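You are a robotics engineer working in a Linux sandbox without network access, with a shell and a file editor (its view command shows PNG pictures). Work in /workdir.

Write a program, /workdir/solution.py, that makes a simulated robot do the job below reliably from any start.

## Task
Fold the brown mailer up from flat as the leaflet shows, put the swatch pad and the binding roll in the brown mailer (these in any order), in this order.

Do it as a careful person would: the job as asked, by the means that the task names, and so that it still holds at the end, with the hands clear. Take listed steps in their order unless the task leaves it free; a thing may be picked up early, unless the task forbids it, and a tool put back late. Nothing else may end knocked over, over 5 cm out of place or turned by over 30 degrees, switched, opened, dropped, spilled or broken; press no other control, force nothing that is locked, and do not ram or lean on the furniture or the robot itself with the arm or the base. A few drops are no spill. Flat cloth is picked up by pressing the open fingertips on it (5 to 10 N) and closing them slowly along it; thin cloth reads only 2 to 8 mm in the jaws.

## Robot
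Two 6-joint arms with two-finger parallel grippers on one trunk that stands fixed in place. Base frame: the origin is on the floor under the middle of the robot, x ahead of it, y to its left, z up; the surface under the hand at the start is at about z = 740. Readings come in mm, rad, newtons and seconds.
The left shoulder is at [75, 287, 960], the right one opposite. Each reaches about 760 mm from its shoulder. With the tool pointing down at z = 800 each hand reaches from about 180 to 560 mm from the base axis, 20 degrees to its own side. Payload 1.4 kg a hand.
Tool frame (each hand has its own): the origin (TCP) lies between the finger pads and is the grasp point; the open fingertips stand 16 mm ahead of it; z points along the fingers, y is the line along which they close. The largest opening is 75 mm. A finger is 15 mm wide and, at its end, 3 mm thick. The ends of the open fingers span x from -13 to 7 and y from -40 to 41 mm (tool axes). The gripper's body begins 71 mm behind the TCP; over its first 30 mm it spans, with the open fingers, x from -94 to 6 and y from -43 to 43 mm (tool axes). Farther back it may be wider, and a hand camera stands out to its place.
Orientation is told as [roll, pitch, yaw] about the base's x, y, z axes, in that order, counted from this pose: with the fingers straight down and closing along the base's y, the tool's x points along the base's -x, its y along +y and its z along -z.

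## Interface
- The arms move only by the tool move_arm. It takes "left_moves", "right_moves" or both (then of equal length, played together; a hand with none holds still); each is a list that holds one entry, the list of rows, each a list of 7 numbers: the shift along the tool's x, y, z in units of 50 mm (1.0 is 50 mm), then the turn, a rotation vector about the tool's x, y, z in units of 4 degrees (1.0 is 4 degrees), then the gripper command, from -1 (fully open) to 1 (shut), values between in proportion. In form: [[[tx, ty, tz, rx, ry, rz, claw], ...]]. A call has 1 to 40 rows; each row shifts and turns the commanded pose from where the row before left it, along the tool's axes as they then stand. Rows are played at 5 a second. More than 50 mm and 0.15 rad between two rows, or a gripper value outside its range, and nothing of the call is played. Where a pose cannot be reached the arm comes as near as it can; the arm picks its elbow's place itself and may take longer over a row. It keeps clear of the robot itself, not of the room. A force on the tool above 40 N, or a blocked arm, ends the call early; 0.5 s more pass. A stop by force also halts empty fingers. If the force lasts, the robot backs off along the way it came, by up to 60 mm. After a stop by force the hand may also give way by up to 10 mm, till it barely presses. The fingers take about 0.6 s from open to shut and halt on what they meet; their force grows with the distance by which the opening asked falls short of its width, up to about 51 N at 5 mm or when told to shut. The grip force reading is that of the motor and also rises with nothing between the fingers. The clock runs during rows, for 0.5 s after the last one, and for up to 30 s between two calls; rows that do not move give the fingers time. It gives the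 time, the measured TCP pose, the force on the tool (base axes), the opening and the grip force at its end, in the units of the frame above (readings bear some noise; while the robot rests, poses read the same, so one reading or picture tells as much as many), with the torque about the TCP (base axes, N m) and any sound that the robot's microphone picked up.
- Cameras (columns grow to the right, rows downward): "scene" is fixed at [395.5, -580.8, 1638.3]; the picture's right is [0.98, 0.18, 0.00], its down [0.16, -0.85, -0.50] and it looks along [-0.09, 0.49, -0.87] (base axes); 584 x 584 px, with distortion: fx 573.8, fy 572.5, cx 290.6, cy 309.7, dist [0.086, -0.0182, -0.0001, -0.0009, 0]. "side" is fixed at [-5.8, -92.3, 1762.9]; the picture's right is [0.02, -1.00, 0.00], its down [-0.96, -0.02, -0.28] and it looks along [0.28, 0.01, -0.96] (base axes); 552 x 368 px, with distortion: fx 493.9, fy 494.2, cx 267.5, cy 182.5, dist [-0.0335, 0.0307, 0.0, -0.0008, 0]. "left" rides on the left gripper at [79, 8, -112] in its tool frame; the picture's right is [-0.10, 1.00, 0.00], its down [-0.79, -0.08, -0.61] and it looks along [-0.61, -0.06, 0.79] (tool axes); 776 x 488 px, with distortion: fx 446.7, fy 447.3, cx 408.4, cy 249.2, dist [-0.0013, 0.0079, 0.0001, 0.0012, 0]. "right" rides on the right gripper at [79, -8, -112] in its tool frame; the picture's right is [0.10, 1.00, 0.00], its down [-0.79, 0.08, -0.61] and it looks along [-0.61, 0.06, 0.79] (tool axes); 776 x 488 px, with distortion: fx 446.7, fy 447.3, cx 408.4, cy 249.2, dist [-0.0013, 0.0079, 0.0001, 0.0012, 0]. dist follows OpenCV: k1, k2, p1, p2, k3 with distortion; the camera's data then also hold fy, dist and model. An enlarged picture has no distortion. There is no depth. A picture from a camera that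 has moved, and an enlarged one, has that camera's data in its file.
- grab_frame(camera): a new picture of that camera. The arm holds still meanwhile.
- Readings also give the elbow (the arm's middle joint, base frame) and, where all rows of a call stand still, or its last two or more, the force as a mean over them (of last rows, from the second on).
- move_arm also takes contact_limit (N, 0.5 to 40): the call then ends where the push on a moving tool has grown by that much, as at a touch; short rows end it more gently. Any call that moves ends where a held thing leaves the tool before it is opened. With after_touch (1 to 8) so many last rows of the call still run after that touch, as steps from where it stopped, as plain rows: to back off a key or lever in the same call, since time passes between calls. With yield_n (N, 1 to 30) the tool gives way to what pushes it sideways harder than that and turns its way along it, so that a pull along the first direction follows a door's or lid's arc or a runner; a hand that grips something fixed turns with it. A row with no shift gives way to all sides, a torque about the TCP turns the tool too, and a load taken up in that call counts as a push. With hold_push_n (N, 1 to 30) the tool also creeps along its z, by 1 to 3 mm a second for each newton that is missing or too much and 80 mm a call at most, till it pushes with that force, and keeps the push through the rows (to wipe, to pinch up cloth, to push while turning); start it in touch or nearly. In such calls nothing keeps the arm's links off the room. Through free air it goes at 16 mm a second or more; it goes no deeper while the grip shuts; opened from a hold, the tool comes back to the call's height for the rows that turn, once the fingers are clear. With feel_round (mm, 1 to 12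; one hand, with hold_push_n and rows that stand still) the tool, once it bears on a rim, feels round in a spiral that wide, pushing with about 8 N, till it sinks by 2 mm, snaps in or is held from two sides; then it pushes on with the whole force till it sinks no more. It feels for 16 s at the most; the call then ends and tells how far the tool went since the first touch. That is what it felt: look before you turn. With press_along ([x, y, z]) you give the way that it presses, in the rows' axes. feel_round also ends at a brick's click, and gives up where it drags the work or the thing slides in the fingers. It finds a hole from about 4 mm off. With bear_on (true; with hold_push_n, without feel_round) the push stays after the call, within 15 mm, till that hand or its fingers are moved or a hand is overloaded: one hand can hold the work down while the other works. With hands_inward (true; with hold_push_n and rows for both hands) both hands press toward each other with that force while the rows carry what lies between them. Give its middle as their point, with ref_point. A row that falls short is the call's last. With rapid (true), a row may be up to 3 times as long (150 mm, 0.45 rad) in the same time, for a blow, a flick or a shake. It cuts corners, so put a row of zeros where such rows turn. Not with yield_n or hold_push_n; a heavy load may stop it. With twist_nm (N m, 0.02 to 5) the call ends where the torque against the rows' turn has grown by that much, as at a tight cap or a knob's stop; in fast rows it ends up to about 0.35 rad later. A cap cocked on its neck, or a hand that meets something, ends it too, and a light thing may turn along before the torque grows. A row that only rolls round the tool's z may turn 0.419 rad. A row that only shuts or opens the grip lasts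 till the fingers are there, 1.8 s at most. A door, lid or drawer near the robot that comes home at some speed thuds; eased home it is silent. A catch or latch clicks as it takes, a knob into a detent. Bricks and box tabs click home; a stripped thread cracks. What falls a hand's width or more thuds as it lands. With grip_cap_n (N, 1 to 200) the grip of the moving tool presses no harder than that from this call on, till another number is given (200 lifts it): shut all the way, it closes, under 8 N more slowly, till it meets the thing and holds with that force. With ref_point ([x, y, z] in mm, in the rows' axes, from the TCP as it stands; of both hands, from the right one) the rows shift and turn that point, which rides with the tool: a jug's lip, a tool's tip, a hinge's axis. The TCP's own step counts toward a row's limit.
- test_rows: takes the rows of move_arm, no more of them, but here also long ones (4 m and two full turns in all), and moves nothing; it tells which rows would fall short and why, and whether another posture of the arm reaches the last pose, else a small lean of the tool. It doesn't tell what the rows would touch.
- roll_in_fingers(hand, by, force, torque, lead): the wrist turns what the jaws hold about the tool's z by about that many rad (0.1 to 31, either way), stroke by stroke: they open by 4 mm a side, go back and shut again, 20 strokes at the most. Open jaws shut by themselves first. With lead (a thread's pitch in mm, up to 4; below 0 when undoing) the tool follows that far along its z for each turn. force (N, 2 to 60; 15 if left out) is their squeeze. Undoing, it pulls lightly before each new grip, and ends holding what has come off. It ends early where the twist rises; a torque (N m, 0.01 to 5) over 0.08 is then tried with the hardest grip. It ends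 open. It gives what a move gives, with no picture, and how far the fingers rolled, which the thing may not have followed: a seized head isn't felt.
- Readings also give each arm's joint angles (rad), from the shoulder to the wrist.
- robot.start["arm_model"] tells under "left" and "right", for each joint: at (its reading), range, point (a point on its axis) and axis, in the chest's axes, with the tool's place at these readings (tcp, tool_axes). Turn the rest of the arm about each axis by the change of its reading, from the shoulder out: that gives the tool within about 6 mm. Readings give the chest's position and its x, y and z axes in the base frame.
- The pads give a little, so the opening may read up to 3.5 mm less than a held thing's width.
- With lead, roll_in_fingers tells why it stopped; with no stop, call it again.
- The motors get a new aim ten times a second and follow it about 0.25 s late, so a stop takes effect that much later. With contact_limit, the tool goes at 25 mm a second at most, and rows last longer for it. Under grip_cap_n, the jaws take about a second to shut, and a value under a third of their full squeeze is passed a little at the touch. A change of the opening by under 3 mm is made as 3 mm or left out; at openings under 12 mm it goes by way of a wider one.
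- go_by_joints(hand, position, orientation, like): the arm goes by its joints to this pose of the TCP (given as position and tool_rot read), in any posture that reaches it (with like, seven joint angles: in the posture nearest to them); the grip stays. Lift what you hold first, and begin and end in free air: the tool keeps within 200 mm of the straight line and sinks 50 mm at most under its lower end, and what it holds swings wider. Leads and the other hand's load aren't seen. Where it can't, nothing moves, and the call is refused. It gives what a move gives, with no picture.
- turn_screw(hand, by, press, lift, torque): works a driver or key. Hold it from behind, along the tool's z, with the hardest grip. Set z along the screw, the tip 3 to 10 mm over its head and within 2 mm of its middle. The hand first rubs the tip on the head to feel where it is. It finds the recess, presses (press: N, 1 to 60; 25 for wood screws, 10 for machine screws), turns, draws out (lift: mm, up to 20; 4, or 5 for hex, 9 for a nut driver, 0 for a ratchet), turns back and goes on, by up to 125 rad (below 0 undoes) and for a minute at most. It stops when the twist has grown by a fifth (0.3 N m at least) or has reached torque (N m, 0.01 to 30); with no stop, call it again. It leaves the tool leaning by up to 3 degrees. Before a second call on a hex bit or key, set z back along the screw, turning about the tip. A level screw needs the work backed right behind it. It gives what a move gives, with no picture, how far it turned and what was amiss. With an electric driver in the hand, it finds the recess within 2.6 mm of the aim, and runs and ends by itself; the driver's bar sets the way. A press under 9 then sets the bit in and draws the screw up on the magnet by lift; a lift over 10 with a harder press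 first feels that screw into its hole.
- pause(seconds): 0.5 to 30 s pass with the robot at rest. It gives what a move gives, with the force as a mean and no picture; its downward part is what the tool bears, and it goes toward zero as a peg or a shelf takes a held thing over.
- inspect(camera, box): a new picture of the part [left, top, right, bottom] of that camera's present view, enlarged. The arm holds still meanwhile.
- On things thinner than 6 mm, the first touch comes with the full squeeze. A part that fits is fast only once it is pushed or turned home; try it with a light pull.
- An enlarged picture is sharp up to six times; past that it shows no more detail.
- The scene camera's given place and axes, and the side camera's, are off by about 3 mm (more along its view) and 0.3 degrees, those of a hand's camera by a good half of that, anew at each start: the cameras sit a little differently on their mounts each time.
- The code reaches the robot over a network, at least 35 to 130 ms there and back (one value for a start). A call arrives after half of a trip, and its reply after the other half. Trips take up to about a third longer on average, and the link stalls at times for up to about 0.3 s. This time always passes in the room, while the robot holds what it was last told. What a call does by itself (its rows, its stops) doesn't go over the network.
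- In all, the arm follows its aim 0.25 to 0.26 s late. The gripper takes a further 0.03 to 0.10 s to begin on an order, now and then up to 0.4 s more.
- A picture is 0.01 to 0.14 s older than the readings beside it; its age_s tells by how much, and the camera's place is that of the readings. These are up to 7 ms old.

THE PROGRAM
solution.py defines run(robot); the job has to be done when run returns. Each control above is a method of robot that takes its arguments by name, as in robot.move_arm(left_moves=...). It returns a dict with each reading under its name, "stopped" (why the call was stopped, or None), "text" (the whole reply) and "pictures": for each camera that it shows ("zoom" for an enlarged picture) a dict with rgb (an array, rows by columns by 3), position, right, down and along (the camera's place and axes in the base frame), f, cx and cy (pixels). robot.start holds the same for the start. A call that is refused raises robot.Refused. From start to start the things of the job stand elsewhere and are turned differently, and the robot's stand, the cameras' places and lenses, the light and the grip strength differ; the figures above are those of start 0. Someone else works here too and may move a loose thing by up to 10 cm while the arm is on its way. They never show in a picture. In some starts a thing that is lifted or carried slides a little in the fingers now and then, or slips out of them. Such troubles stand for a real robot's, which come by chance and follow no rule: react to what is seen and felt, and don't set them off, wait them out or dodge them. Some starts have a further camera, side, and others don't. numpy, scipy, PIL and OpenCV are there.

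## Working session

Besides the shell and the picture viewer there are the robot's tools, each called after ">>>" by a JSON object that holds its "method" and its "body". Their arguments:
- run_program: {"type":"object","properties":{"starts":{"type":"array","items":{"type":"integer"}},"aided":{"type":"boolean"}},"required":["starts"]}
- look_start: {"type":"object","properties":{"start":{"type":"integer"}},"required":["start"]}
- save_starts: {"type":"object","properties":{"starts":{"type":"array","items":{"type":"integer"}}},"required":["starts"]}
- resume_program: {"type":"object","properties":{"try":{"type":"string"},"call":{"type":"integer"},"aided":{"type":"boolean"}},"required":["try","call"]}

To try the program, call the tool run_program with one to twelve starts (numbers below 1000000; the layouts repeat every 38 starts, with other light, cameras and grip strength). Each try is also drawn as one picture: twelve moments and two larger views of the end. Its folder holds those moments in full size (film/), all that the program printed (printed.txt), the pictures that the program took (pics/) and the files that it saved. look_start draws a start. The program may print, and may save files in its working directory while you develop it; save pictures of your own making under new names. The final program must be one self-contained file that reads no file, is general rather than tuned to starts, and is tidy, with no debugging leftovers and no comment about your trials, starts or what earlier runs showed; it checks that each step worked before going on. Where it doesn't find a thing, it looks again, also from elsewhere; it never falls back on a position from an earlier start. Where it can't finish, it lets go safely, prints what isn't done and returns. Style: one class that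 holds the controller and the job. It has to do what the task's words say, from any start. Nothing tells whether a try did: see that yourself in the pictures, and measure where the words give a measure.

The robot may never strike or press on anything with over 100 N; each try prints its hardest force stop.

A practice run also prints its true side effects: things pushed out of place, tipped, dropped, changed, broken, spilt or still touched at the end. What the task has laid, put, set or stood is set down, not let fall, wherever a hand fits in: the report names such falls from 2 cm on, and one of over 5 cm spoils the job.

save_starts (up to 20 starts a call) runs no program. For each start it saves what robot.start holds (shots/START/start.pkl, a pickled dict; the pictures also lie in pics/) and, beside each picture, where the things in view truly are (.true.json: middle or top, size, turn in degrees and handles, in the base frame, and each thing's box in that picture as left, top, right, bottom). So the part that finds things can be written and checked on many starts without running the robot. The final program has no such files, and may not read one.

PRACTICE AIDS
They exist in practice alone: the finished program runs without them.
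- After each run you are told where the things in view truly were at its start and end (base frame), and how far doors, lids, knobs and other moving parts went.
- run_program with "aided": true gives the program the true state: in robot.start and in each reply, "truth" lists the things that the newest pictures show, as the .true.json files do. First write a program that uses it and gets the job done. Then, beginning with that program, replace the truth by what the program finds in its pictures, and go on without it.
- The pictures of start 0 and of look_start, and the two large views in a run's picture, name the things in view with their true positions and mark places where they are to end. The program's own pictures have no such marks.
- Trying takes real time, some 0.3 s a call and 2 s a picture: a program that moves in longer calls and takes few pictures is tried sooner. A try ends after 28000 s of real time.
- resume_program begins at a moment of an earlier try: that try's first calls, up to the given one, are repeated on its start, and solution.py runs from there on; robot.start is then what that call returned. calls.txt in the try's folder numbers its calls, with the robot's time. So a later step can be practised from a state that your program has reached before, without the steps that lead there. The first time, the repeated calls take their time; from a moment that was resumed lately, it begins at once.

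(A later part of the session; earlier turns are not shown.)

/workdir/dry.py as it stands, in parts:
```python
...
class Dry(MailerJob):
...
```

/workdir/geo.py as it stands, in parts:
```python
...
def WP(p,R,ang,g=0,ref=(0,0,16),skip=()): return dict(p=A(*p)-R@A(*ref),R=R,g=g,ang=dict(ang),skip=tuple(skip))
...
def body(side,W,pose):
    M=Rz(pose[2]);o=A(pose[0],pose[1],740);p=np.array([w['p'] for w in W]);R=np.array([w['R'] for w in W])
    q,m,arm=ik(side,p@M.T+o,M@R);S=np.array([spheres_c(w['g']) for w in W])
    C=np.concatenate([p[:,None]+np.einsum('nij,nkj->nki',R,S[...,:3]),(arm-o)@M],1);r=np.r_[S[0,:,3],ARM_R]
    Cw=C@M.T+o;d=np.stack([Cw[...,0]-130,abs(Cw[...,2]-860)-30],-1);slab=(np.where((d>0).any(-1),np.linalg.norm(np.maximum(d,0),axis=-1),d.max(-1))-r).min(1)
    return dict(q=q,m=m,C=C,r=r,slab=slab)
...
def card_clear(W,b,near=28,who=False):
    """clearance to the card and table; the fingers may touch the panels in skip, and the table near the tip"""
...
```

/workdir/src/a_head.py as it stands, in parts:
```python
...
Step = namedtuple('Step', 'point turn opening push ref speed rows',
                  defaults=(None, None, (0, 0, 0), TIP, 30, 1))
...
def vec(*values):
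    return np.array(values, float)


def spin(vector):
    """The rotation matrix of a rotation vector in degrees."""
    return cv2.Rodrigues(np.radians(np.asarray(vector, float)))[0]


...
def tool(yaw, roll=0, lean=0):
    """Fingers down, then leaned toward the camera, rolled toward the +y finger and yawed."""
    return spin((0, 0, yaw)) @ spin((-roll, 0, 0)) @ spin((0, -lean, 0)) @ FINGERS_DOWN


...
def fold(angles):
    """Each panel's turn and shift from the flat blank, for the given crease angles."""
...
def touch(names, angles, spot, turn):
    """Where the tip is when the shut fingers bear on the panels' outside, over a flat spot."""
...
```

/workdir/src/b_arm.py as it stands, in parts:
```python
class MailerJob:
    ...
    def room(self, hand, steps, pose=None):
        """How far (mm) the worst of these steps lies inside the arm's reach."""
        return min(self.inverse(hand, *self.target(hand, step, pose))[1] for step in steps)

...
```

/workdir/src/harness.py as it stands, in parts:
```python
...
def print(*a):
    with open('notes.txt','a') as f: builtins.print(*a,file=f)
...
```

```bash
cd /workdir; for r in 028 029 030 031 032 033 034 035 036 037 038; do d=$(ls -d runs/${r}_*); echo "== $d $(ls $d | tr '\n' ' ')"; done; head -c 2500 runs/035_start30/notes.txt 2>/dev/null || head -c 2500 runs/035_start30/printed.txt
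```

```text
== runs/028_start30 calls.txt film film.png notes.txt pics printed.txt solution.py state.pkl 
== runs/029_start30 calls.txt film film.png log.pkl notes.txt printed.txt solution.py state.pkl 
== runs/030_start30 calls.txt film film.png log.pkl notes.txt pics printed.txt solution.py state.pkl 
== runs/031_start30 calls.txt film film.png log.pkl notes.txt pics printed.txt solution.py state.pkl 
== runs/032_start30 calls.txt film film.png log.pkl notes.txt printed.txt solution.py state.pkl 
== runs/033_start30 calls.txt film film.png log.pkl notes.txt pics printed.txt solution.py state.pkl 
== runs/034_start30 calls.txt film film.png log.pkl notes.txt printed.txt solution.py state.pkl 
== runs/035_start30 calls.txt film film.png log.pkl notes.txt printed.txt solution.py state.pkl 
== runs/036_start30 calls.txt film film.png log.pkl notes.txt pics printed.txt solution.py state.pkl 
== runs/037_start30 calls.txt film film.png log.pkl notes.txt pics printed.txt solution.py state.pkl 
== runs/038_start30 calls.txt film film.png log.pkl notes.txt pics printed.txt solution.py state.pkl 
resumed /workdir/runs/025_start30/state.pkl 65.6
[73] ear: l[-84.2 138.7  29.8] F[1.1 2.8 2.4] g0 f0 | M[376, 55, 741] y-75 Lfe=-28.7 F=79.6 Rfe=-26.6
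[74] ear-40: l[-83.9 139.4  28.7] F[ 4.3  0.8 -0.9] g0 f0 | M[376, 55, 741] y-75 Lfe=-28.8 F=79.7 Rfe=-26.6
[75] ear-55: l[-92.5 131.3  27.9] F[3.8 2.2 2.5] g0 f0 | M[376, 55, 741] y-75 Lfe=-46.8 F=83.1 Rfe=-26.6
[76] ear-70: l[-99.9 122.2  27.2] F[1.3 3.7 2.7] g0 f0 | M[376, 55, 741] y-75 Lfe=-63.6 F=84.3 Rfe=-26.6
[77] ear-85: l[-101.1  121.8   25.8] F[ 5.5  9.3 10.9] g0 f1 | M[376, 55, 741] y-75 Lfe=-64.6 F=84.2 Rfe=-26.6
[78] ear-100: l[-102.6  120.8   25.6] F[ 7.1 12.6 16.9] g0 f0 | M[375, 55, 741] y-74 Lfe=-66.6 F=84.2 Rfe=-26.6
```

```bash
cd /workdir; grep -lE " B=(1[0-9][0-9]|[6-9][0-9])" runs/*/notes.txt runs/*/printed.txt | tr '\n' ' '; echo; f=$(grep -lE " B=1[34][0-9]" runs/*/notes.txt | tail -1); echo $f; cut -c1-150 $f | head -50
```

```text
(no output)
```

```bash
cd /workdir; for d in runs/0[0-5]*; do f=$d/notes.txt; [ -f $f ] || f=$d/printed.txt; echo -n "$(basename $d | cut -c1-3):"; grep -ohE "\b[A-Za-z]+=-?[0-9.]+" $f 2>/dev/null | python3 -c "
import sys
m={}
for l in sys.stdin:
    k,v=l.strip().split('=');v=float(v.rstrip('.'))
    m[k]=max(m.get(k,0),abs(v))
print(' '.join(f'{k}{v:.0f}' for k,v in m.items() if v>25))"; done
```

```text
003:
004:
005:
006:
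007:
007:
008:
009:
010:
011:
012:
013:
014:
015:
016:
017:Lbe41
018:
019:
020:
021:F55
022:F59
023:
024:F44
025:F149 Lfe32 Rfe32
026:
027:
028:B54
029:
030:Lfe37 F94 Rfe27
031:Lfe163 F84 Rfe26 LO41
032:F110
033:B32
034:
035:Lfe67 F84 Rfe27
036:LT148 LO99 Lfe150 F79 Rfe26
037:LI110 LT73 F84 LO96 Lfe127 Rfe26
038:LI111 LO90 LT70 Lfe90 F84 Rfe26
039:LT71 LI110 LO90 Lfe90 F84 Rfe26
040:LI112 LO90 LT70 Lfe90 Rfe26 F92
041:LI110 LO90 LT70 Lfe90 F84 Rfe26
042:LI110 LO90 LT71 Lfe90 F84 Rfe26
043:
044:LI110 LO90 LT70 Lfe90 F84 Rfe26
045:LT67 LI123 LO90 Lfe90 F83 Rfe26
046:
047:LI88
048:
049:LI86
050:LI155 LO121
051:F160 Lfe155 Rfe76 LT98 LI64 LO90
052:LI110 LO90 LT93 Lfe90 F87 Rfe44
053:LT70 LI109 LO90 Lfe90 F87 Rfe44
054:LO90 LI110 LT75 Lfe90 F87 Rfe44
055:LT90 LI104 LO90 Lfe90 F88 Rfe44
056:
057:
058:
059:
```

```bash
cd /workdir; ls runs/070_start25/film | head -30; cat geo.py; cat dry.py | head -80
```

```text
00_0s.png
01_6s.png
02_6s.png
03_12s.png
04_19s.png
05_24s.png
06_24s.png
07_30s.png
08_37s.png
09_43s.png
10_43s.png
11_47s.png
import numpy as np, cv2, pickle
from scipy.spatial import cKDTree
from scipy.spatial.transform import Rotation as Rot
np.set_printoptions(precision=1,suppress=True,linewidth=200)
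A=lambda *a: np.array(a,float)
Z=A(0,0,1);R0=np.diag([-1.,1.,-1.]);MIR=np.diag([1.,-1,1]);rad=np.radians
def rv(v): return cv2.Rodrigues(np.asarray(v,float))[0]
def Rx(d): return rv([rad(d),0,0])
def Ry(d): return rv([0,rad(d),0])
def Rz(d): return rv([0,0,rad(d)])
def tool(yaw,roll=0,lean=0): return Rz(yaw)@Rx(-roll)@Ry(-lean)@R0
LO=A(-2.58,-1.53,.035,-1.535,.035,-2.059);HI=A(3.0,2.05,3.05,1.535,3.1,2.059)
def ik(side,p,R):
    """p (n,3), R (n,3,3) -> q (n,6), margin (n,), arm points (n,4,3)"""
    W=p-R@A(43.8,0,166.4)-A(60,300*side,960);az=np.arctan2(W[:,1],W[:,0]);e=np.stack([np.cos(az),np.sin(az),0*az],1);t=np.stack([-e[:,1],e[:,0],0*az],1)
    a=R[:,:,2];q5=np.arcsin(np.clip((a*t).sum(1),-1,1));phi=np.arctan2(-a[:,2],(a*e).sum(1))
    f=e*np.cos(phi)[:,None]-Z*np.sin(phi)[:,None];up=np.cross(f,t)
    q6=np.arctan2(-(R[:,:,1]*up).sum(1),-(R[:,:,0]*up).sum(1))
    J4=W-74*f;r=(J4*e).sum(1)-20;z=J4[:,2];D=np.hypot(r,z);L1,L2=264,252.2
    g=np.arccos(np.clip((D*D-L1*L1-L2*L2)/(2*L1*L2),-1,1));q3=g+0.2408
    q2=np.arctan2(r,z)-np.arctan2(L2*np.sin(g),L1+L2*np.cos(g));q4=phi-q2-q3+np.pi/2
    q=np.stack([-az,q2,q3,q4,q5+np.pi/2,q6],1)
    m=np.minimum(np.minimum(q-LO,HI-q).min(1)*200,L1+L2-D)
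    o=A(60,300*side,960);el=e*(20+L1*np.sin(q2))[:,None]+Z*(L1*np.cos(q2))[:,None]
    return q,m,np.stack([W+25*up,J4,(2*J4+el)/3,(J4+2*el)/3,el],1)+o
ARM_R=A(45,42,38,38,48)
def spheres(w):
    S=[]
    for s,r in ((2,1.6),(9,2.2),(18,3),(30,4.5),(44,7),(60,10)):
        for x in np.linspace(6-r,-6-s+1.4*r,3+int(s>15)+int(s>40)):
            S+=[(x,k*(w/2+r),16-s,r) for k in(1,-1)]
    S+=[(x,k*(w/2+11),16-77,12) for x in(-80,-55,-30,-4) for k in(1,-1)]
    S+=[(x,y,16-90,13) for x in(-81,-56,-30,-4) for y in(-35,-12,12,35)]
    S+=[(-80,0,16-113,19)]+[(-44,0,16-s,30) for s in(115,145,180)]+[(86,0,16-140,24)]+[(x,0,16-142,12) for x in(0,25,50)]
    return np.array(S)
def panels():
    P={'base':(None,None,None,[(-64,-103.3),(64,-103.3),(64,103.3),(-64,103.3)]),
       'F':('base',(-64,0),(0,1),[(-122,-101.4),(-64,-101.4),(-64,101.4),(-122,101.4)]),
       'B':('base',(64,0),(0,-1),[(64,-101.4),(122,-101.4),(122,101.4),(64,101.4)]),
       'lid':('B',(122,0),(0,-1),[(122,-93),(247,-93),(247,93),(122,93)]),
       'tk':('lid',(247,0),(0,-1),[(247,-88),(278,-88),(295.5,-77),(299,-65),(299,65),(295.5,77),(278,88),(247,88)])}
    for s,n in((1,'L'),(-1,'R')):
        def add(k,par,v,poly): P[n+k]=(par,(0,s*v),(s,0),[(a,s*b) for a,b in poly])
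        ear=[(67,100),(120,100),(117.7,135),(104,161),(70,161),(67,157)]
        add('fe','F',100,[(-a,b) for a,b in ear]);add('be','B',100,ear)
        add('w','lid',92,[(126,92),(129,104),(138,117),(155,129.5),(178,142),(223,142),(240,92)])
        add('O','base',103.3,[(-65.4,103.3),(65.4,103.3),(65.4,161.3),(-65.4,161.3)])
        add('T',n+'O',161.3,[(-65.4,161.3),(65.4,161.3),(62,168),(-62,168)])
        add('I',n+'T',168,[(-62,168),(62,168),(58.7,225),(-58.7,225)])
    return P
PAN=panels()
def fold(ang):
    T={}
    for n,(par,h,ax,_) in PAN.items():
        if par is None: T[n]=np.eye(3),np.zeros(3);continue
        R=rv(A(*ax,0)*rad(ang.get(n,0)));c=A(*h,1.4);Rp,tp=T[par];T[n]=Rp@R,tp+Rp@(c-R@c)
    return T
def inside(poly,P):
    a=np.array(poly,float);b=np.roll(a,-1,0);c=(b-a)[:,0]*(P[...,None,1]-a[:,1])-(b-a)[:,1]*(P[...,None,0]-a[:,0])
    return (c>=0).all(-1)|(c<=0).all(-1)
def cloud(poly,st=5):
    a=np.array(poly,float);g=np.stack(np.meshgrid(*[np.arange(l,h,st) for l,h in zip(a.min(0),a.max(0))]),-1).reshape(-1,2)
    e=[np.linspace(p,q,int(np.linalg.norm(p-q)/3)+2) for p,q in zip(a,np.roll(a,-1,0))]
    P=np.vstack([g[inside(poly,g)]]+e);return np.c_[P,np.full(len(P),1.4)]
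CL={n:cloud(p[3]) for n,p in PAN.items()}
_trees={}
def tree(ang,skip=()):
    key=(tuple(sorted((k,round(v)) for k,v in ang.items())),tuple(skip))
    if key not in _trees:
        T=fold(ang);ns=[n for n in PAN if n not in skip];_trees[key]=cKDTree(np.vstack([CL[n]@T[n][0].T+T[n][1] for n in ns])),sum(([n]*len(CL[n]) for n in ns),[])
    return _trees[key]
def finger_pts(w=0):
    s=np.arange(0,66,1.);t=np.interp(s,[0,10,25,45,65],[2.5,4,7,14,22])+w/2
    return np.vstack([np.c_[x+0*s,k*t,16-s] for x in(5.5,-6-s) for k in(1,-1)])
FP=finger_pts()
def touch(names,ang,uv,R):
    """tip position at which the shut fingers bear on the outer face of the panels, the tip over flat point uv"""
    Rp,tp=fold(ang)[names[0]];P=(FP-A(0,0,16))@(Rp.T@R).T+A(*uv,0);ins=np.any([inside(PAN[n][3],P) for n in names],0)
    return Rp@A(*uv,-P[ins,2].max())+tp
def WP(p,R,ang,g=0,ref=(0,0,16),skip=()): return dict(p=A(*p)-R@A(*ref),R=R,g=g,ang=dict(ang),skip=tuple(skip))
def mirror(w):
    sw=lambda k:{'L':'R','R':'L'}.get(k[0],k[0])+k[1:]
    return dict(p=MIR@w['p'],R=MIR@w['R']@MIR,g=w['g'],ang={sw(k):v for k,v in w['ang'].items()},skip=tuple(sw(k) for k in w['skip']))
def body(side,W,pose):
    M=Rz(pose[2]);o=A(pose[0],pose[1],740);p=np.array([w['p'] for w in W]);R=np.array([w['R'] for w in W])
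    q,m,arm=ik(side,p@M.T+o,M@R);S=np.array([spheres_c(w['g']) for w in W])
    C=np.concatenate([p[:,None]+np.einsum('nij,nkj->nki',R,S[...,:3]),(arm-o)@M],1);r=np.r_[S[0,:,3],ARM_R]
    Cw=C@M.T+o;d=np.stack([Cw[...,0]-130,abs(Cw[...,2]-860)-30],-1);slab=(np.where((d>0).any(-1),np.linalg.norm(np.maximum(d,0),axis=-1),d.max(-1))-r).min(1)
    return dict(q=q,m=m,C=C,r=r,slab=slab)
_sp={}
def spheres_c(g):
    g=round(g)
    if g not in _sp:_sp[g]=spheres(g)
    return _sp[g]
def card_clear(W,b,near=28,who=False):
    """clearance to the card and table; the fingers may touch the panels in skip, and the table near the tip"""
    out=[];nm=[];nf=len(spheres_c(0))-32;tipz=16-spheres_c(0)[:,2]
    for w,C in zip(W,b['C']):
        t,names=tree(w['ang']);d,i=t.query(C);d=d-b['r']-1.4
        if w['skip']:
            t2,n2=tree(w['ang'],w['skip']);d2,i2=t2.query(C[:nf]);d[:nf]=d2-b['r'][:nf]-1.4
        d[:nf]+=5
        tb=C[:,2]-b['r'];tb[:nf]+=np.maximum(0,22-tipz[:nf]*.35)
        k=d.argmin();out.append(min(d[k],tb.min()));nm.append((n2[i2[k]] if w['skip'] and k<nf else names[i[k]],int(k)) if d[k]<tb.min() else ('table',int(tb.argmin())))
    return (np.array(out),nm) if who else np.array(out)
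def pair(a,b):
    d=np.linalg.norm(a['C'][:,:,None]-b['C'][:,None],axis=-1)-a['r'][:,None]-b['r'][None]
    return d.min((1,2))
if __name__=='__main__':
    exec(open('lib.py').read().split('import builtins')[0]);exec(open('caldata.py').read())
    for h,s in(('left',1),('right',-1)):
        K=Kin(CAL[30]['models'][h])
        for q in (A(.3,.8,1.5,.5,1.2,.7),A(-.5,1.1,1.,-.3,2,-1.2)):
            p,R=K.fk(q);print(q,np.round(ik(s,p[None],R[None])[0]-q,3).tolist())
import sys,pickle,inspect
src=''.join(open('src/'+f).read() for f in('a_head.py','a2_eye.py','b_arm.py','c_see.py','d_job.py'));exec(src)
import geo
np.set_printoptions(precision=0,suppress=True,linewidth=200)
SHORT={'front':'F','back':'B','lid':'lid','tuck':'tk'}
for s in HANDS:
    for n,k in(('outer','O'),('top','T'),('inner','I'),('front ear','fe'),('back ear','be'),('wing','w')): SHORT[f'{s} {n}']=s[0].upper()+k
class Fake:
    def __init__(s,start):
        s.start=start;s.P={h:(vec(*start[h+'_position']),Rotation.from_euler('xyz',start[h+'_tool_rot']).as_matrix()@FINGERS_DOWN) for h in HANDS};s.g={h:75 for h in HANDS};s.t=0
    def rep(s):
        r={'stopped':None,'clock':s.t,'text':''}
        for h in HANDS: r.update({h+'_position':s.P[h][0],h+'_tool_rot':Rotation.from_matrix(s.P[h][1]@FINGERS_DOWN).as_euler('xyz'),h+'_grip_width':s.g[h],h+'_finger_force':10,h+'_wrist_force':(0,0,0)})
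        return r
    def move_arm(s,**k):
        for h in HANDS:
            for r in k.get(h+'_moves',[[]])[0]:
                assert np.linalg.norm(r[:3])<=1 and np.linalg.norm(r[3:6])*4<=8.59
                p,R=s.P[h];s.P[h]=p+R@r[:3]*50,R@spin(vec(*r[3:6])*4);s.g[h]=(1-r[6])*37.5
        s.t+=.7+.2*max(len(v[0]) for n,v in k.items() if 'moves' in n);return s.rep()
    def pause(s,seconds): s.t+=seconds;return s.rep()
class Dry(MailerJob):
    def __init__(s,k,pose):
        super().__init__(Fake(pickle.load(open(f'shots/{k}/start.pkl','rb'))));s.pose=vec(*pose);s.rec=[];s.free=False
    def true_pose(s,h): return s.aim[h] if h in s.aim else super().true_pose(h)
    def look(s,hand,*a,**k):
        s.rec[-1]['look']=hand
        return True
    def swing(s,h,st):
        s.free=True;r=super().swing(h,st);s.free=False;return r
    def row(s,h,*a):
        r=super().row(h,*a);fn=[f.function for f in inspect.stack(0) if f.function not in('row','swing','straight','move','travel','<listcomp>','<dictcomp>','<lambda>','<module>')][:2] or ['-']
        s.rec.append(dict(h=h,P={x:s.aim[x] for x in HANDS},g=dict(s.opening),an=dict(s.angles),free=s.free,fn=fn[0]+'<'+fn[-1],pose=s.pose.copy()));return r
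def spheres(j,h,P,g):
    q,m=j.inverse(h,*P);_,_,pts,ax=j.forward(h,q);S=geo.spheres_c(g);J4,el=pts[3],pts[2]
    return np.vstack([P[0]+S[:,:3]@P[1].T,pts[4]+25*ax[4],J4,(2*J4+el)/3,(J4+2*el)/3,el]),np.r_[S[:,3],geo.ARM_R],m
def check(j,tray=None,verbose=True,lim=dict(ik=12,slab=15,hands=15,card=12,board=20,tray=10,wall=20)):
    worst={}
    for r in j.rec:
        h=r['h'];C,rr,m=spheres(j,h,r['P'][h],r['g'][h]);o='left' if h=='right' else 'right';C2,r2,_=spheres(j,o,r['P'][o],r['g'][o])
        box=lambda lo,hi:(np.linalg.norm(np.maximum(np.maximum(vec(*lo)-C,C-vec(*hi)),0),axis=1)-rr).min()
        v=dict(ik=m,slab=box((-200,-360,830),(130,360,890)),hands=(np.linalg.norm(C[:,None]-C2,axis=2)-rr[:,None]-r2).min())
        if r['free']:
            L=(C-(r['pose'][0],r['pose'][1],740))@spin((0,0,r['pose'][2]));t,_=geo.tree({SHORT[k]:a for k,a in r['an'].items()});v['card']=min((t.query(L)[0]-rr).min(),(L[:,2]-rr).min())
        if tray is not None:
            d=np.stack([((tray[0]+195+.5*(C[:,2]-740))-C[:,0])*.894,C[:,1]-tray[1]-340,C[:,2]-1010],1);v['board']=(np.where((d>0).any(1),np.linalg.norm(np.maximum(d,0),axis=1),d.max(1))-rr).min()
            v['tray']=box((tray[0]-140,tray[1]-135,740),(tray[0]+140,tray[1]+135,795));v['wall']=(tray[0]+411-C[:,0]-rr).min()
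        for k,x in v.items():
            if x<lim[k]: key=(r['fn'],h[0],k);worst[key]=min(worst.get(key,(99,'')),(x,str(((r['P'][h][0]+16*r['P'][h][1][:,2]-(r['pose'][0],r['pose'][1],740))@spin((0,0,r['pose'][2]))).round().astype(int).tolist()).replace(' ','')+'FM'[not r['free']]))
    return worst
if __name__=='__main__':
    for pose in eval(sys.argv[1]):
        j=Dry(30,pose)
        try:
            for h in HANDS: j.travel(h,j.within_reach(h,Step((20,170,190),tool(-75,0,10))))
            j.rec=[]
            for st in j.stages()[1:]: st()
        except Trouble as e: print(e,j.rec[-1]['fn'])
        print(pose,round(j.robot.t),'; '.join(f'{a} {b} {c} {v[0]:.0f} {v[1]}' for (a,b,c),v in check(j).items()))
```

View /workdir/runs/070_start25/film.png

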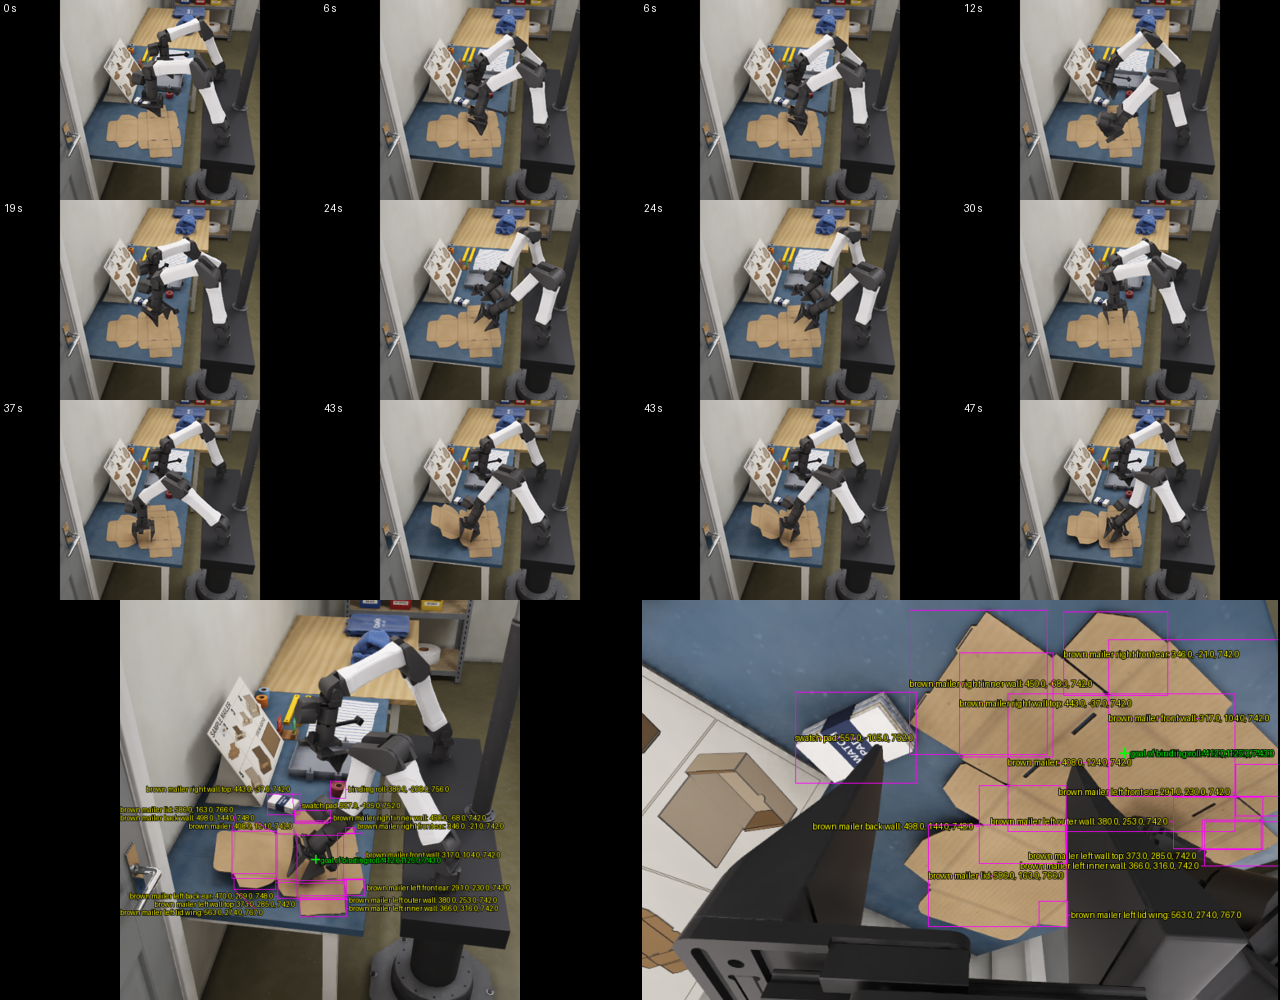

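```bash
cd /workdir; cat > t35.py <<'E'
exec(open('dry.py').read().split("if __name__")[0])
from scipy.optimize import minimize
np.set_printoptions(precision=1,suppress=True,linewidth=200)
POSES=[(378,-22,8),(378,100,12),(378,280,10),(400,280,18),(464,0,15),(464,280,15),(464,130,8)]
j=Dry(30,POSES[0]);P=['back','lid','left wing']
def depth(th,spot,R):
    T,S=fold({'back':th})['back'];return ((touch(P,{'back':th},spot,R)-S)@T)[2]
def ev(th,spot,x,poses=POSES):
    R=tool(*x);p=touch(P,{'back':th},spot,R)
    g=vec(depth(th,spot+vec(4,0),R)-depth(th,spot-vec(4,0),R),depth(th,spot+vec(0,4),R)-depth(th,spot-vec(0,4),R))/8
    W=[geo.WP(p,R,{'B':th},0,skip=('B','lid','Lw'))];m=[];sl=[];cc=[]
    for q in poses:
        b=geo.body(1,W,q);m.append(b['m'][0]);sl.append(b['slab'][0]);cc.append(geo.card_clear(W,b)[0])
    return p,g,min(m),min(sl),min(cc)
if __name__=='__main__':
  for th,d in ((13,22),(20,24),(30,30),(45,35),(60,35),(80,35),(100,35),(115,35),(130,35)):
    spot=vec(208,142-d);best=None
    def cost(x):
        p,g,m,sl,cc=ev(th,spot,x);return -depth(th,spot,tool(*x))/d+.1*(max(0,18-m)+max(0,20-sl)+max(0,8-cc))
    for x0 in ((40,54,3),(30,70,0),(10,50,20),(-20,40,20)):
        r=minimize(cost,x0,method='Nelder-Mead',options=dict(maxfev=150,initial_simplex=np.vstack([x0,x0+12*np.eye(3)])))
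        if best is None or r.fun<best.fun: best=r
    p,g,m,sl,cc=ev(th,spot,best.x);print(th,best.x,f'slope{best.fun:.2f}',p,g,round(m),round(sl),round(cc),flush=True)
E
time python3 t35.py
```

```text
13 [-16.3  56.9  45.7] slope2.22 [211. 120.   5.] [0.  1.3] 18 152 -1
20 [-23.   63.1  51.6] slope1.14 [208.7 118.   24.9] [0. 1.] 18 149 7
30 [ 2.6 82.5 24.6] slope0.82 [201.7 112.   50.9] [-0.   0.8] 18 141 14
45 [27.8 82.9 -3.5] slope0.80 [186.6 107.   82.5] [-0.   0.7] 18 149 22
60 [ 56.8  78.4 -33.9] slope0.75 [159.9 107.  112.3] [0.  0.6] 18 154 22
80 [ 1.2 33.4 11. ] slope0.44 [105.5 107.  140.3] [0.4 0.1] 18 201 30
100 [ 81.2   4.1 -39.8] slope0.08 [ 43.1 107.  143.9] [0.1 0. ] 20 210 32
115 [ 78.   -9.  -18.7] slope0.06 [  6.2 107.  133.4] [-0.  0.] 18 199 34
130 [ 75.9 -16.9 -12.6] slope0.04 [-26.5 107.  113.5] [0. 0.] 18 182 37
real	1m52.776s
user	1m52.400s
sys	0m0.336s
```

```bash
cd /workdir; cat > t36.py <<'E'
exec(open('t35.py').read().split("if __name__=='__main__':\n  for")[0])
for th,d in ((13,20),(30,30),(50,35),(70,35),(90,35),(110,35)):
    spot=vec(208,142-d);print('theta',th)
    for roll in (20,35,50,58,70,80):
        out=[]
        for yaw in (-30,-10,0,10,20,30,40,50):
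            x=(yaw,roll,0);R=tool(*x);p=touch(P,{'back':th},spot,R);m=[j.room('left',[Step(p,R)],vec(*q)) for q in POSES]
            out.append(f'{-depth(th,spot,R)/d:4.1f}/{min(m):4.0f}/{min(m[:2]+m[4:5]+m[6:]):4.0f}')
        print(f' {roll}:',' '.join(out))
E
time python3 t36.py
```

```text
theta 13
 20:  3.4/-153/-144  3.4/-132/-119  3.4/-118/-104  3.4/-103/ -87  3.4/ -87/ -70  3.4/ -70/ -53  3.4/ -53/ -37  3.4/ -36/ -21
 35:  2.6/-187/-170  3.2/-152/-130  3.3/-129/-104  3.3/-103/ -77  3.3/ -76/ -50  3.4/ -49/ -23  3.4/ -22/   2  3.4/   3/  25
 50:  1.4/-219/-197  1.4/-169/-138  1.5/-137/-102  1.7/-102/ -64  1.9/ -64/ -27  2.2/ -27/   8  2.7/   6/  37  3.2/  35/  62
 58:  1.0/-236/-213  1.0/-183/-148  1.1/-148/-107  1.2/-106/ -62  1.4/ -61/ -17  1.7/ -18/  22  2.0/  21/  54  2.5/  51/  80
 70:  0.6/-262/-239  0.7/-208/-171  0.7/-170/-121  0.8/-120/ -60  0.9/ -59/  -4  1.1/  -4/  38  1.4/  37/  70  1.8/  68/  73
 80:  0.4/-280/-258  0.5/-231/-198  0.5/-197/-146  0.6/-145/ -57  0.7/ -56/   8  0.8/   8/  44  1.0/  40/  40  1.3/  14/  14
theta 30
 20:  1.6/-148/-140  1.7/-128/-117  1.8/-115/-102  1.8/-100/ -86  1.8/ -84/ -69  1.8/ -67/ -52  2.1/ -53/ -39  2.2/ -37/ -24
 35:  1.1/-176/-161  1.3/-141/-120  1.5/-120/ -97  1.7/ -96/ -71  1.9/ -72/ -47  2.1/ -47/ -23  2.2/ -21/   2  2.2/   4/  25
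 50:  0.8/-206/-186  1.1/-160/-130  1.3/-131/ -97  1.6/ -99/ -63  1.9/ -63/ -28  2.1/ -28/   5  2.1/   7/  37  2.2/  39/  64
 58:  0.6/-222/-200  0.9/-173/-139  1.1/-139/ -99  1.2/ -98/ -55  1.4/ -55/ -13  1.7/ -14/  23  2.1/  20/  52  2.1/  54/  81
 70:  0.4/-244/-222  0.6/-193/-157  0.7/-156/-106  0.8/-106/ -47  1.0/ -46/   7  1.2/   6/  47  1.5/  45/  76  2.0/  71/  87
 80:  0.3/-258/-238  0.4/-212/-179  0.5/-179/-127  0.6/-126/ -38  0.8/ -37/  24  0.9/  23/  58  1.2/  47/  47  1.6/  22/  22
theta 50
 20:  0.7/-120/-114  0.8/-101/ -90  0.8/ -88/ -76  0.8/ -73/ -60  1.0/ -60/ -46  1.2/ -48/ -34  1.5/ -37/ -24  1.8/ -27/ -15
 35:  0.5/-148/-133  0.7/-113/ -93  0.7/ -92/ -69  0.8/ -68/ -43  1.0/ -44/ -19  1.2/ -21/   3  1.5/  -1/  21  1.8/  18/  38
 50:  0.4/-175/-155  0.6/-130/-101  0.7/-101/ -67  0.8/ -68/ -32  1.0/ -33/   3  1.1/   2/  36  1.3/  34/  65  1.5/  63/  88
 58:  0.3/-189/-168  0.5/-142/-108  0.6/-109/ -69  0.8/ -71/ -27  1.0/ -30/  14  1.2/  10/  49  1.5/  45/  77  1.8/  74/ 101
 70:  0.2/-208/-186  0.4/-161/-124  0.6/-127/ -77  0.8/ -81/ -20  1.0/ -24/  31  1.2/  28/  70  1.5/  64/  97  1.8/  93/ 101
 80:  0.2/-222/-202  0.3/-187/-145  0.4/-167/ -95  0.6/-129/  -8  0.8/ -37/  50  1.0/  31/  80  1.3/  53/  53  1.7/  31/  31
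theta 70
 20:  0.4/ -80/ -74  0.4/ -60/ -50  0.4/ -48/ -35  0.5/ -34/ -21  0.6/ -22/  -8  0.7/  -8/   6  0.8/   5/  19  0.9/  19/  32
 35:  0.3/-106/ -91  0.4/ -73/ -51  0.4/ -52/ -28  0.5/ -29/  -4  0.7/  -7/  19  0.8/  15/  40  1.1/  35/  59  1.3/  54/  74
 50:  0.2/-132/-112  0.3/ -95/ -58  0.4/ -73/ -25  0.5/ -28/  11  0.7/   5/  44  0.9/  37/  74  1.2/  66/  99  1.6/  88/ 116
 58:  0.2/-148/-125  0.3/-116/ -64  0.4/ -91/ -26  0.5/ -31/  16  0.6/  11/  58  0.8/  51/  93  1.1/  85/ 121  1.5/ 111/ 132
 70:  0.2/-183/-156  0.2/-157/ -91  0.3/-132/ -34  0.5/ -93/  23  0.7/  14/  76  0.9/  64/ 100  1.1/  76/ 126  1.3/ 101/ 106
 80:  0.2/-214/-199  0.2/-198/-150  0.3/-182/ -75  0.5/-151/  29  0.7/ -26/  48  0.9/  29/  74  1.2/  49/  50  1.7/  33/  33
theta 90
 20:  0.2/ -60/ -49  0.2/ -43/ -24  0.2/ -12/  15  0.2/  14/  28  0.3/  27/  42  0.4/  41/  56  0.4/  55/  69  0.5/  69/  82
 35:  0.2/ -87/ -69  0.2/ -58/ -35  0.2/ -41/  23  0.3/  19/  46  0.4/  41/  68  0.5/  64/  91  0.6/  87/ 112  0.7/ 109/ 131
 50:  0.2/-136/ -98  0.2/ -83/ -49  0.2/ -58/  27  0.3/  17/  58  0.5/  49/  91  0.7/  82/ 121  0.9/ 113/ 146  1.1/ 129/ 129
 58:  0.2/-156/-119  0.2/-129/ -63  0.2/ -73/  25  0.3/  14/  64  0.5/  53/ 103  0.8/  91/ 131  1.0/ 112/ 129  1.4/ 115/ 115
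 70:  0.1/-189/-160  0.2/-166/ -99  0.2/-112/  13  0.3/ -39/  63  0.5/  46/  75  0.7/  63/  98  1.0/  71/ 103  1.4/  88/  88
 80:  0.1/-218/-202  0.2/-204/-157  0.2/-192/ -89  0.3/-115/  28  0.5/ -26/  46  0.7/  28/  55  1.0/  35/  35  1.4/  22/  22
theta 110
 20:  0.2/  -8/  12  0.1/  33/  50  0.2/  51/  64  0.2/  65/  79  0.2/  80/  95  0.2/  95/ 111  0.2/ 111/ 126  0.2/ 117/ 117
 35:  0.1/ -90/ -38  0.1/   1/  48  0.2/  40/  72  0.2/  69/  98  0.2/  94/ 124  0.2/ 118/ 148  0.3/ 136/ 136  0.4/ 118/ 118
 50:  0.1/-123/ -99  0.2/ -55/  31  0.2/  11/  75  0.2/  56/ 113  0.3/  99/ 141  0.4/ 119/ 119  0.5/  95/  95  0.6/  77/  77
 58:  0.1/-143/-119  0.2/-108/  10  0.2/ -14/  74  0.2/  33/ 105  0.4/  85/ 113  0.5/ 103/ 103  0.6/  77/  77  0.7/  57/  57
 70:  0.1/-189/-159  0.2/-148/ -46  0.2/ -80/  58  0.3/ -17/  63  0.5/  45/  73  0.7/  64/  81  1.0/  58/  58  1.1/  39/  39
 80:  0.1/-216/-200  0.2/-192/-157  0.2/-172/ -12  0.4/ -80/  28  0.5/ -23/  43  0.8/  24/  24  1.0/   6/   6  1.4/  -4/  -4
real	0m2.231s
user	0m2.195s
sys	0m0.184s
```

```bash
cd /workdir; cut -c1-130 runs/025_start30/notes.txt | head -40; cut -c1-130 runs/028_start30/notes.txt | head -30
```

```text
resumed /workdir/runs/021_start30/state.pkl 26.4
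[28] unload: l[-95.1  43.7   2.2] F[-0.  -0.1  0.9] g62 f0 | r[-105.3 -239.2  196.8] F[0.7 0.4 0. ] g75 f0 | M[375, 54, 742] y-74 
[35] hold: l[-86.7  68.4  16.1] F[0.7 1.  0.9] g75 f0 | r[ 13.2 -15.6  -5.2] F[-1.1 -3.2 28. ] g0 f41 | M[375, 54, 741] y-74 F=24
[36] touch: l[-112.6   69.3    5.3] F[-1.7 -0.   0.1] g75 f0 | M[375, 54, 741] y-74 F=24
[38] to70: l[-82.5  70.6  36. ] F[-5.7  1.5 -0.3] g75 f0 | M[375, 54, 741] y-74 F=66
[39] back: l[-112.6   69.2    4.6] F[ 0.2 -0.7  0.5] g75 f0 | M[375, 54, 741] y-74 F=30.4
[42] to90: l[-69.8  70.1  38.7] F[-5.9  1.4  1.9] g75 f0 | M[375, 54, 741] y-74 F=78.2
[44] back: l[-108.1   69.7   13.4] F[0.7 0.7 1.7] g75 f0 | M[375, 54, 741] y-74 F=37.7
[46] to110: l[-61.3  70.6  37.1] F[-7.   1.5  0.7] g75 f0 | M[376, 55, 741] y-75 F=89.1
[48] back: l[-102.3   69.1   22. ] F[ 0.7 -0.2  1.1] g75 f0 | M[376, 55, 741] y-75 F=42.7
[52] to130: l[-46.4  69.7  30.6] F[-4.2  0.8  4.8] g75 f0 | M[376, 55, 741] y-75 F=117.5
[54] back: l[-93.9  69.9  28.3] F[ 1.  -0.6  0.6] g75 f0 | M[376, 55, 741] y-75 F=58.5
[57] to150: l[-31.7  68.7  24.8] F[-3.7  1.9 16.3] g75 f0 | M[376, 55, 741] y-75 F=142.2 Lfe=-14.1 Rfe=-14.1
[60] back: l[-85.8  69.4  34.4] F[ 0.6  0.8 -2.7] g75 f0 | M[376, 55, 741] y-75 Lfe=-3.2 F=72.3 Rfe=-3.2
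[63] to165: l[-29.   70.4  17.9] F[-5.8  5.9 32.2] g75 f0 | M[376, 55, 741] y-75 F=149.2 Lfe=-32.2 Rfe=-32.2
[66] back: l[-79.   69.5  37. ] F[ 0.3  0.  -1.3] g75 f0 | M[376, 55, 741] y-75 Lfe=-26.6 F=80.4 Rfe=-26.6
[86] wait: l[-43.1  68.5  46.5] F[0.6 0.6 0.7] g75 f0 | r[ 14.1 -14.2  -4.6] F[ 0.5 -4.6 28. ] g0 f41 | M[376, 55, 741] y-75 Lfe=-
resumed /workdir/runs/027_start30/state.pkl 20.5
cycle 3.6 15.409911226545269
[22] down r-2: r[  48.7 -113.9   -3.2] F[ 0.4 -0.2 24.5] g73 f0 | M[376, 55, 742] y-74 B=3.6 lid=-1
[24] shut r-2: r[  47.5 -113.7   -3.7] F[ 1.4  0.9 25.5] g70 f14 | M[377, 55, 742] y-74 B=3.9 lid=-1
[25] 10/16 g71 r8: r[  40.9 -112.7   -4.7] F[ 2.6 -1.9 26.3] g69 f16 | M[376, 55, 742] y-74 B=18.9 lid=-1
[27] 20/29 g69 r19: r[  44.9 -112.7   -3.7] F[ 5.7 -0.2 22.1] g62 f9 | M[376, 55, 742] y-74 B=31.3 lid=-1
[29] 30/42 g68 r30: r[  51.1 -113.    -3.3] F[ 7.   0.8 17. ] g52 f5 | M[371, 52, 742] y-73 Rbe=3.4 B=36.4
[30] 40/54 g66 r39: r[  48.1 -112.9   -3.4] F[ 8.7  0.9 17.9] g51 f16 | M[368, 51, 742] y-73 Rbe=3.3 B=45.6
[31] 50/66 g63 r48: r[  42.5 -113.6   -7. ] F[ 7.7  1.4 18.8] g51 f16 | M[365, 49, 742] y-73 Rbe=3.4 B=54.4
```

```bash
cd /workdir; cat > t37.py <<'E'
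exec(open('dry.py').read().split("if __name__")[0])
np.set_printoptions(precision=1,suppress=True,linewidth=200)
POSES=[(378,-22,8),(378,100,12),(378,280,10),(400,280,18),(464,0,15),(464,280,15),(464,130,8)]
j=Dry(30,POSES[0])
def fork(th,yaw,roll,tw,s,uc=200):
    T,S=fold({'back':th})['back'];R=tool(yaw,roll)@spin((0,0,tw));c=T@vec(uc,142,0)+S;ref=vec(5.5,37.5,16-s)
    d=-R[:,2]@T;up=(c-R@ref+R@vec(0,-37.5,16)-S)@T;sl=(R@vec(-1,0,-1))@T
    return c,R,ref,d[2]/d[1],up[2],sl[2]/sl[1]
if __name__=='__main__':
  for th in (10,20,35,50,70,90,110,125):
    res=[]
    for yaw in range(0,51,5):
      for roll in range(45,100,5):
        for tw in range(-120,121,10):
            c,R,ref,slope,up,s2=fork(th,yaw,roll,tw,35)
            if up<35 or s2>slope+.05 or s2<slope-1.2: continue
            m=min(j.room('left',[Step(c,R,ref=ref)],vec(*q)) for q in POSES[2:6:1])
            if m>18: res.append((slope,yaw,roll,tw,m,up))
    res.sort();n=0
    for slope,yaw,roll,tw,m,up in res:
        c,R,ref,*_=fork(th,yaw,roll,tw,35);W=[geo.WP(c,R,{'B':th},75,ref=ref,skip=('B','lid','Lw'))]
        bs=[geo.body(1,W,q) for q in POSES];cc=min(geo.card_clear(W,b)[0] for b in bs);m=min(b['m'][0] for b in bs)
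        if cc>5 and m>18:
            print(th,f'{slope:.2f}',yaw,roll,tw,'ik',round(m),'up',round(up),'card',round(cc),'slab',round(min(b['slab'][0] for b in bs)),'tipz',(c+R@(vec(0,37.5,16)-ref))[2].round());n+=1
            if n>3: break
E
time python3 t37.py
```

```text
10 0.20 30 85 10 ik 20 up 68 card 6 slab 143 tipz 22.0
10 0.23 35 85 10 ik 34 up 67 card 6 slab 149 tipz 22.0
10 0.26 40 85 10 ik 34 up 67 card 6 slab 154 tipz 22.0
10 0.26 40 85 20 ik 32 up 66 card 8 slab 161 tipz 22.0
20 0.29 30 85 0 ik 19 up 59 card 27 slab 147 tipz 44.0
20 0.29 30 85 10 ik 19 up 62 card 29 slab 154 tipz 45.0
20 0.29 30 85 20 ik 20 up 64 card 30 slab 161 tipz 45.0
20 0.34 35 85 -10 ik 29 up 52 card 13 slab 146 tipz 43.0
35 0.41 30 85 40 ik 18 up 58 card 30 slab 185 tipz 79.0
35 0.43 25 80 10 ik 19 up 48 card 30 slab 164 tipz 73.0
35 0.43 25 80 20 ik 28 up 53 card 31 slab 173 tipz 74.0
35 0.43 25 80 30 ik 28 up 55 card 31 slab 181 tipz 75.0
50 0.46 20 75 40 ik 27 up 51 card 30 slab 188 tipz 99.0
50 0.46 20 75 50 ik 38 up 53 card 30 slab 196 tipz 100.0
50 0.48 25 80 20 ik 28 up 41 card 31 slab 191 tipz 100.0
50 0.48 25 80 30 ik 28 up 47 card 31 slab 198 tipz 101.0
70 0.37 10 60 50 ik 20 up 50 card 25 slab 186 tipz 115.0
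70 0.37 10 60 60 ik 31 up 56 card 24 slab 190 tipz 115.0
70 0.37 5 50 60 ik 21 up 57 card 19 slab 197 tipz 110.0
70 0.38 15 70 50 ik 20 up 49 card 28 slab 180 tipz 121.0
90 0.09 5 50 80 ik 41 up 69 card 19 slab 168 tipz 119.0
90 0.09 5 55 70 ik 32 up 64 card 22 slab 159 tipz 122.0
90 0.09 5 55 80 ik 23 up 69 card 20 slab 168 tipz 122.0
90 0.18 10 60 50 ik 33 up 43 card 25 slab 142 tipz 124.0
110 0.00 10 65 70 ik 23 up 52 card 27 slab 107 tipz 120.0
110 0.09 15 65 70 ik 51 up 47 card 27 slab 101 tipz 120.0
110 0.12 15 70 60 ik 23 up 35 card 20 slab 95 tipz 122.0
110 0.12 15 70 70 ik 20 up 46 card 28 slab 102 tipz 123.0/workdir/t37.py:8: RuntimeWarning: divide by zero encountered in scalar divide
  return c,R,ref,d[2]/d[1],up[2],sl[2]/sl[1]

real	0m30.222s
user	0m30.147s
sys	0m0.204s
```

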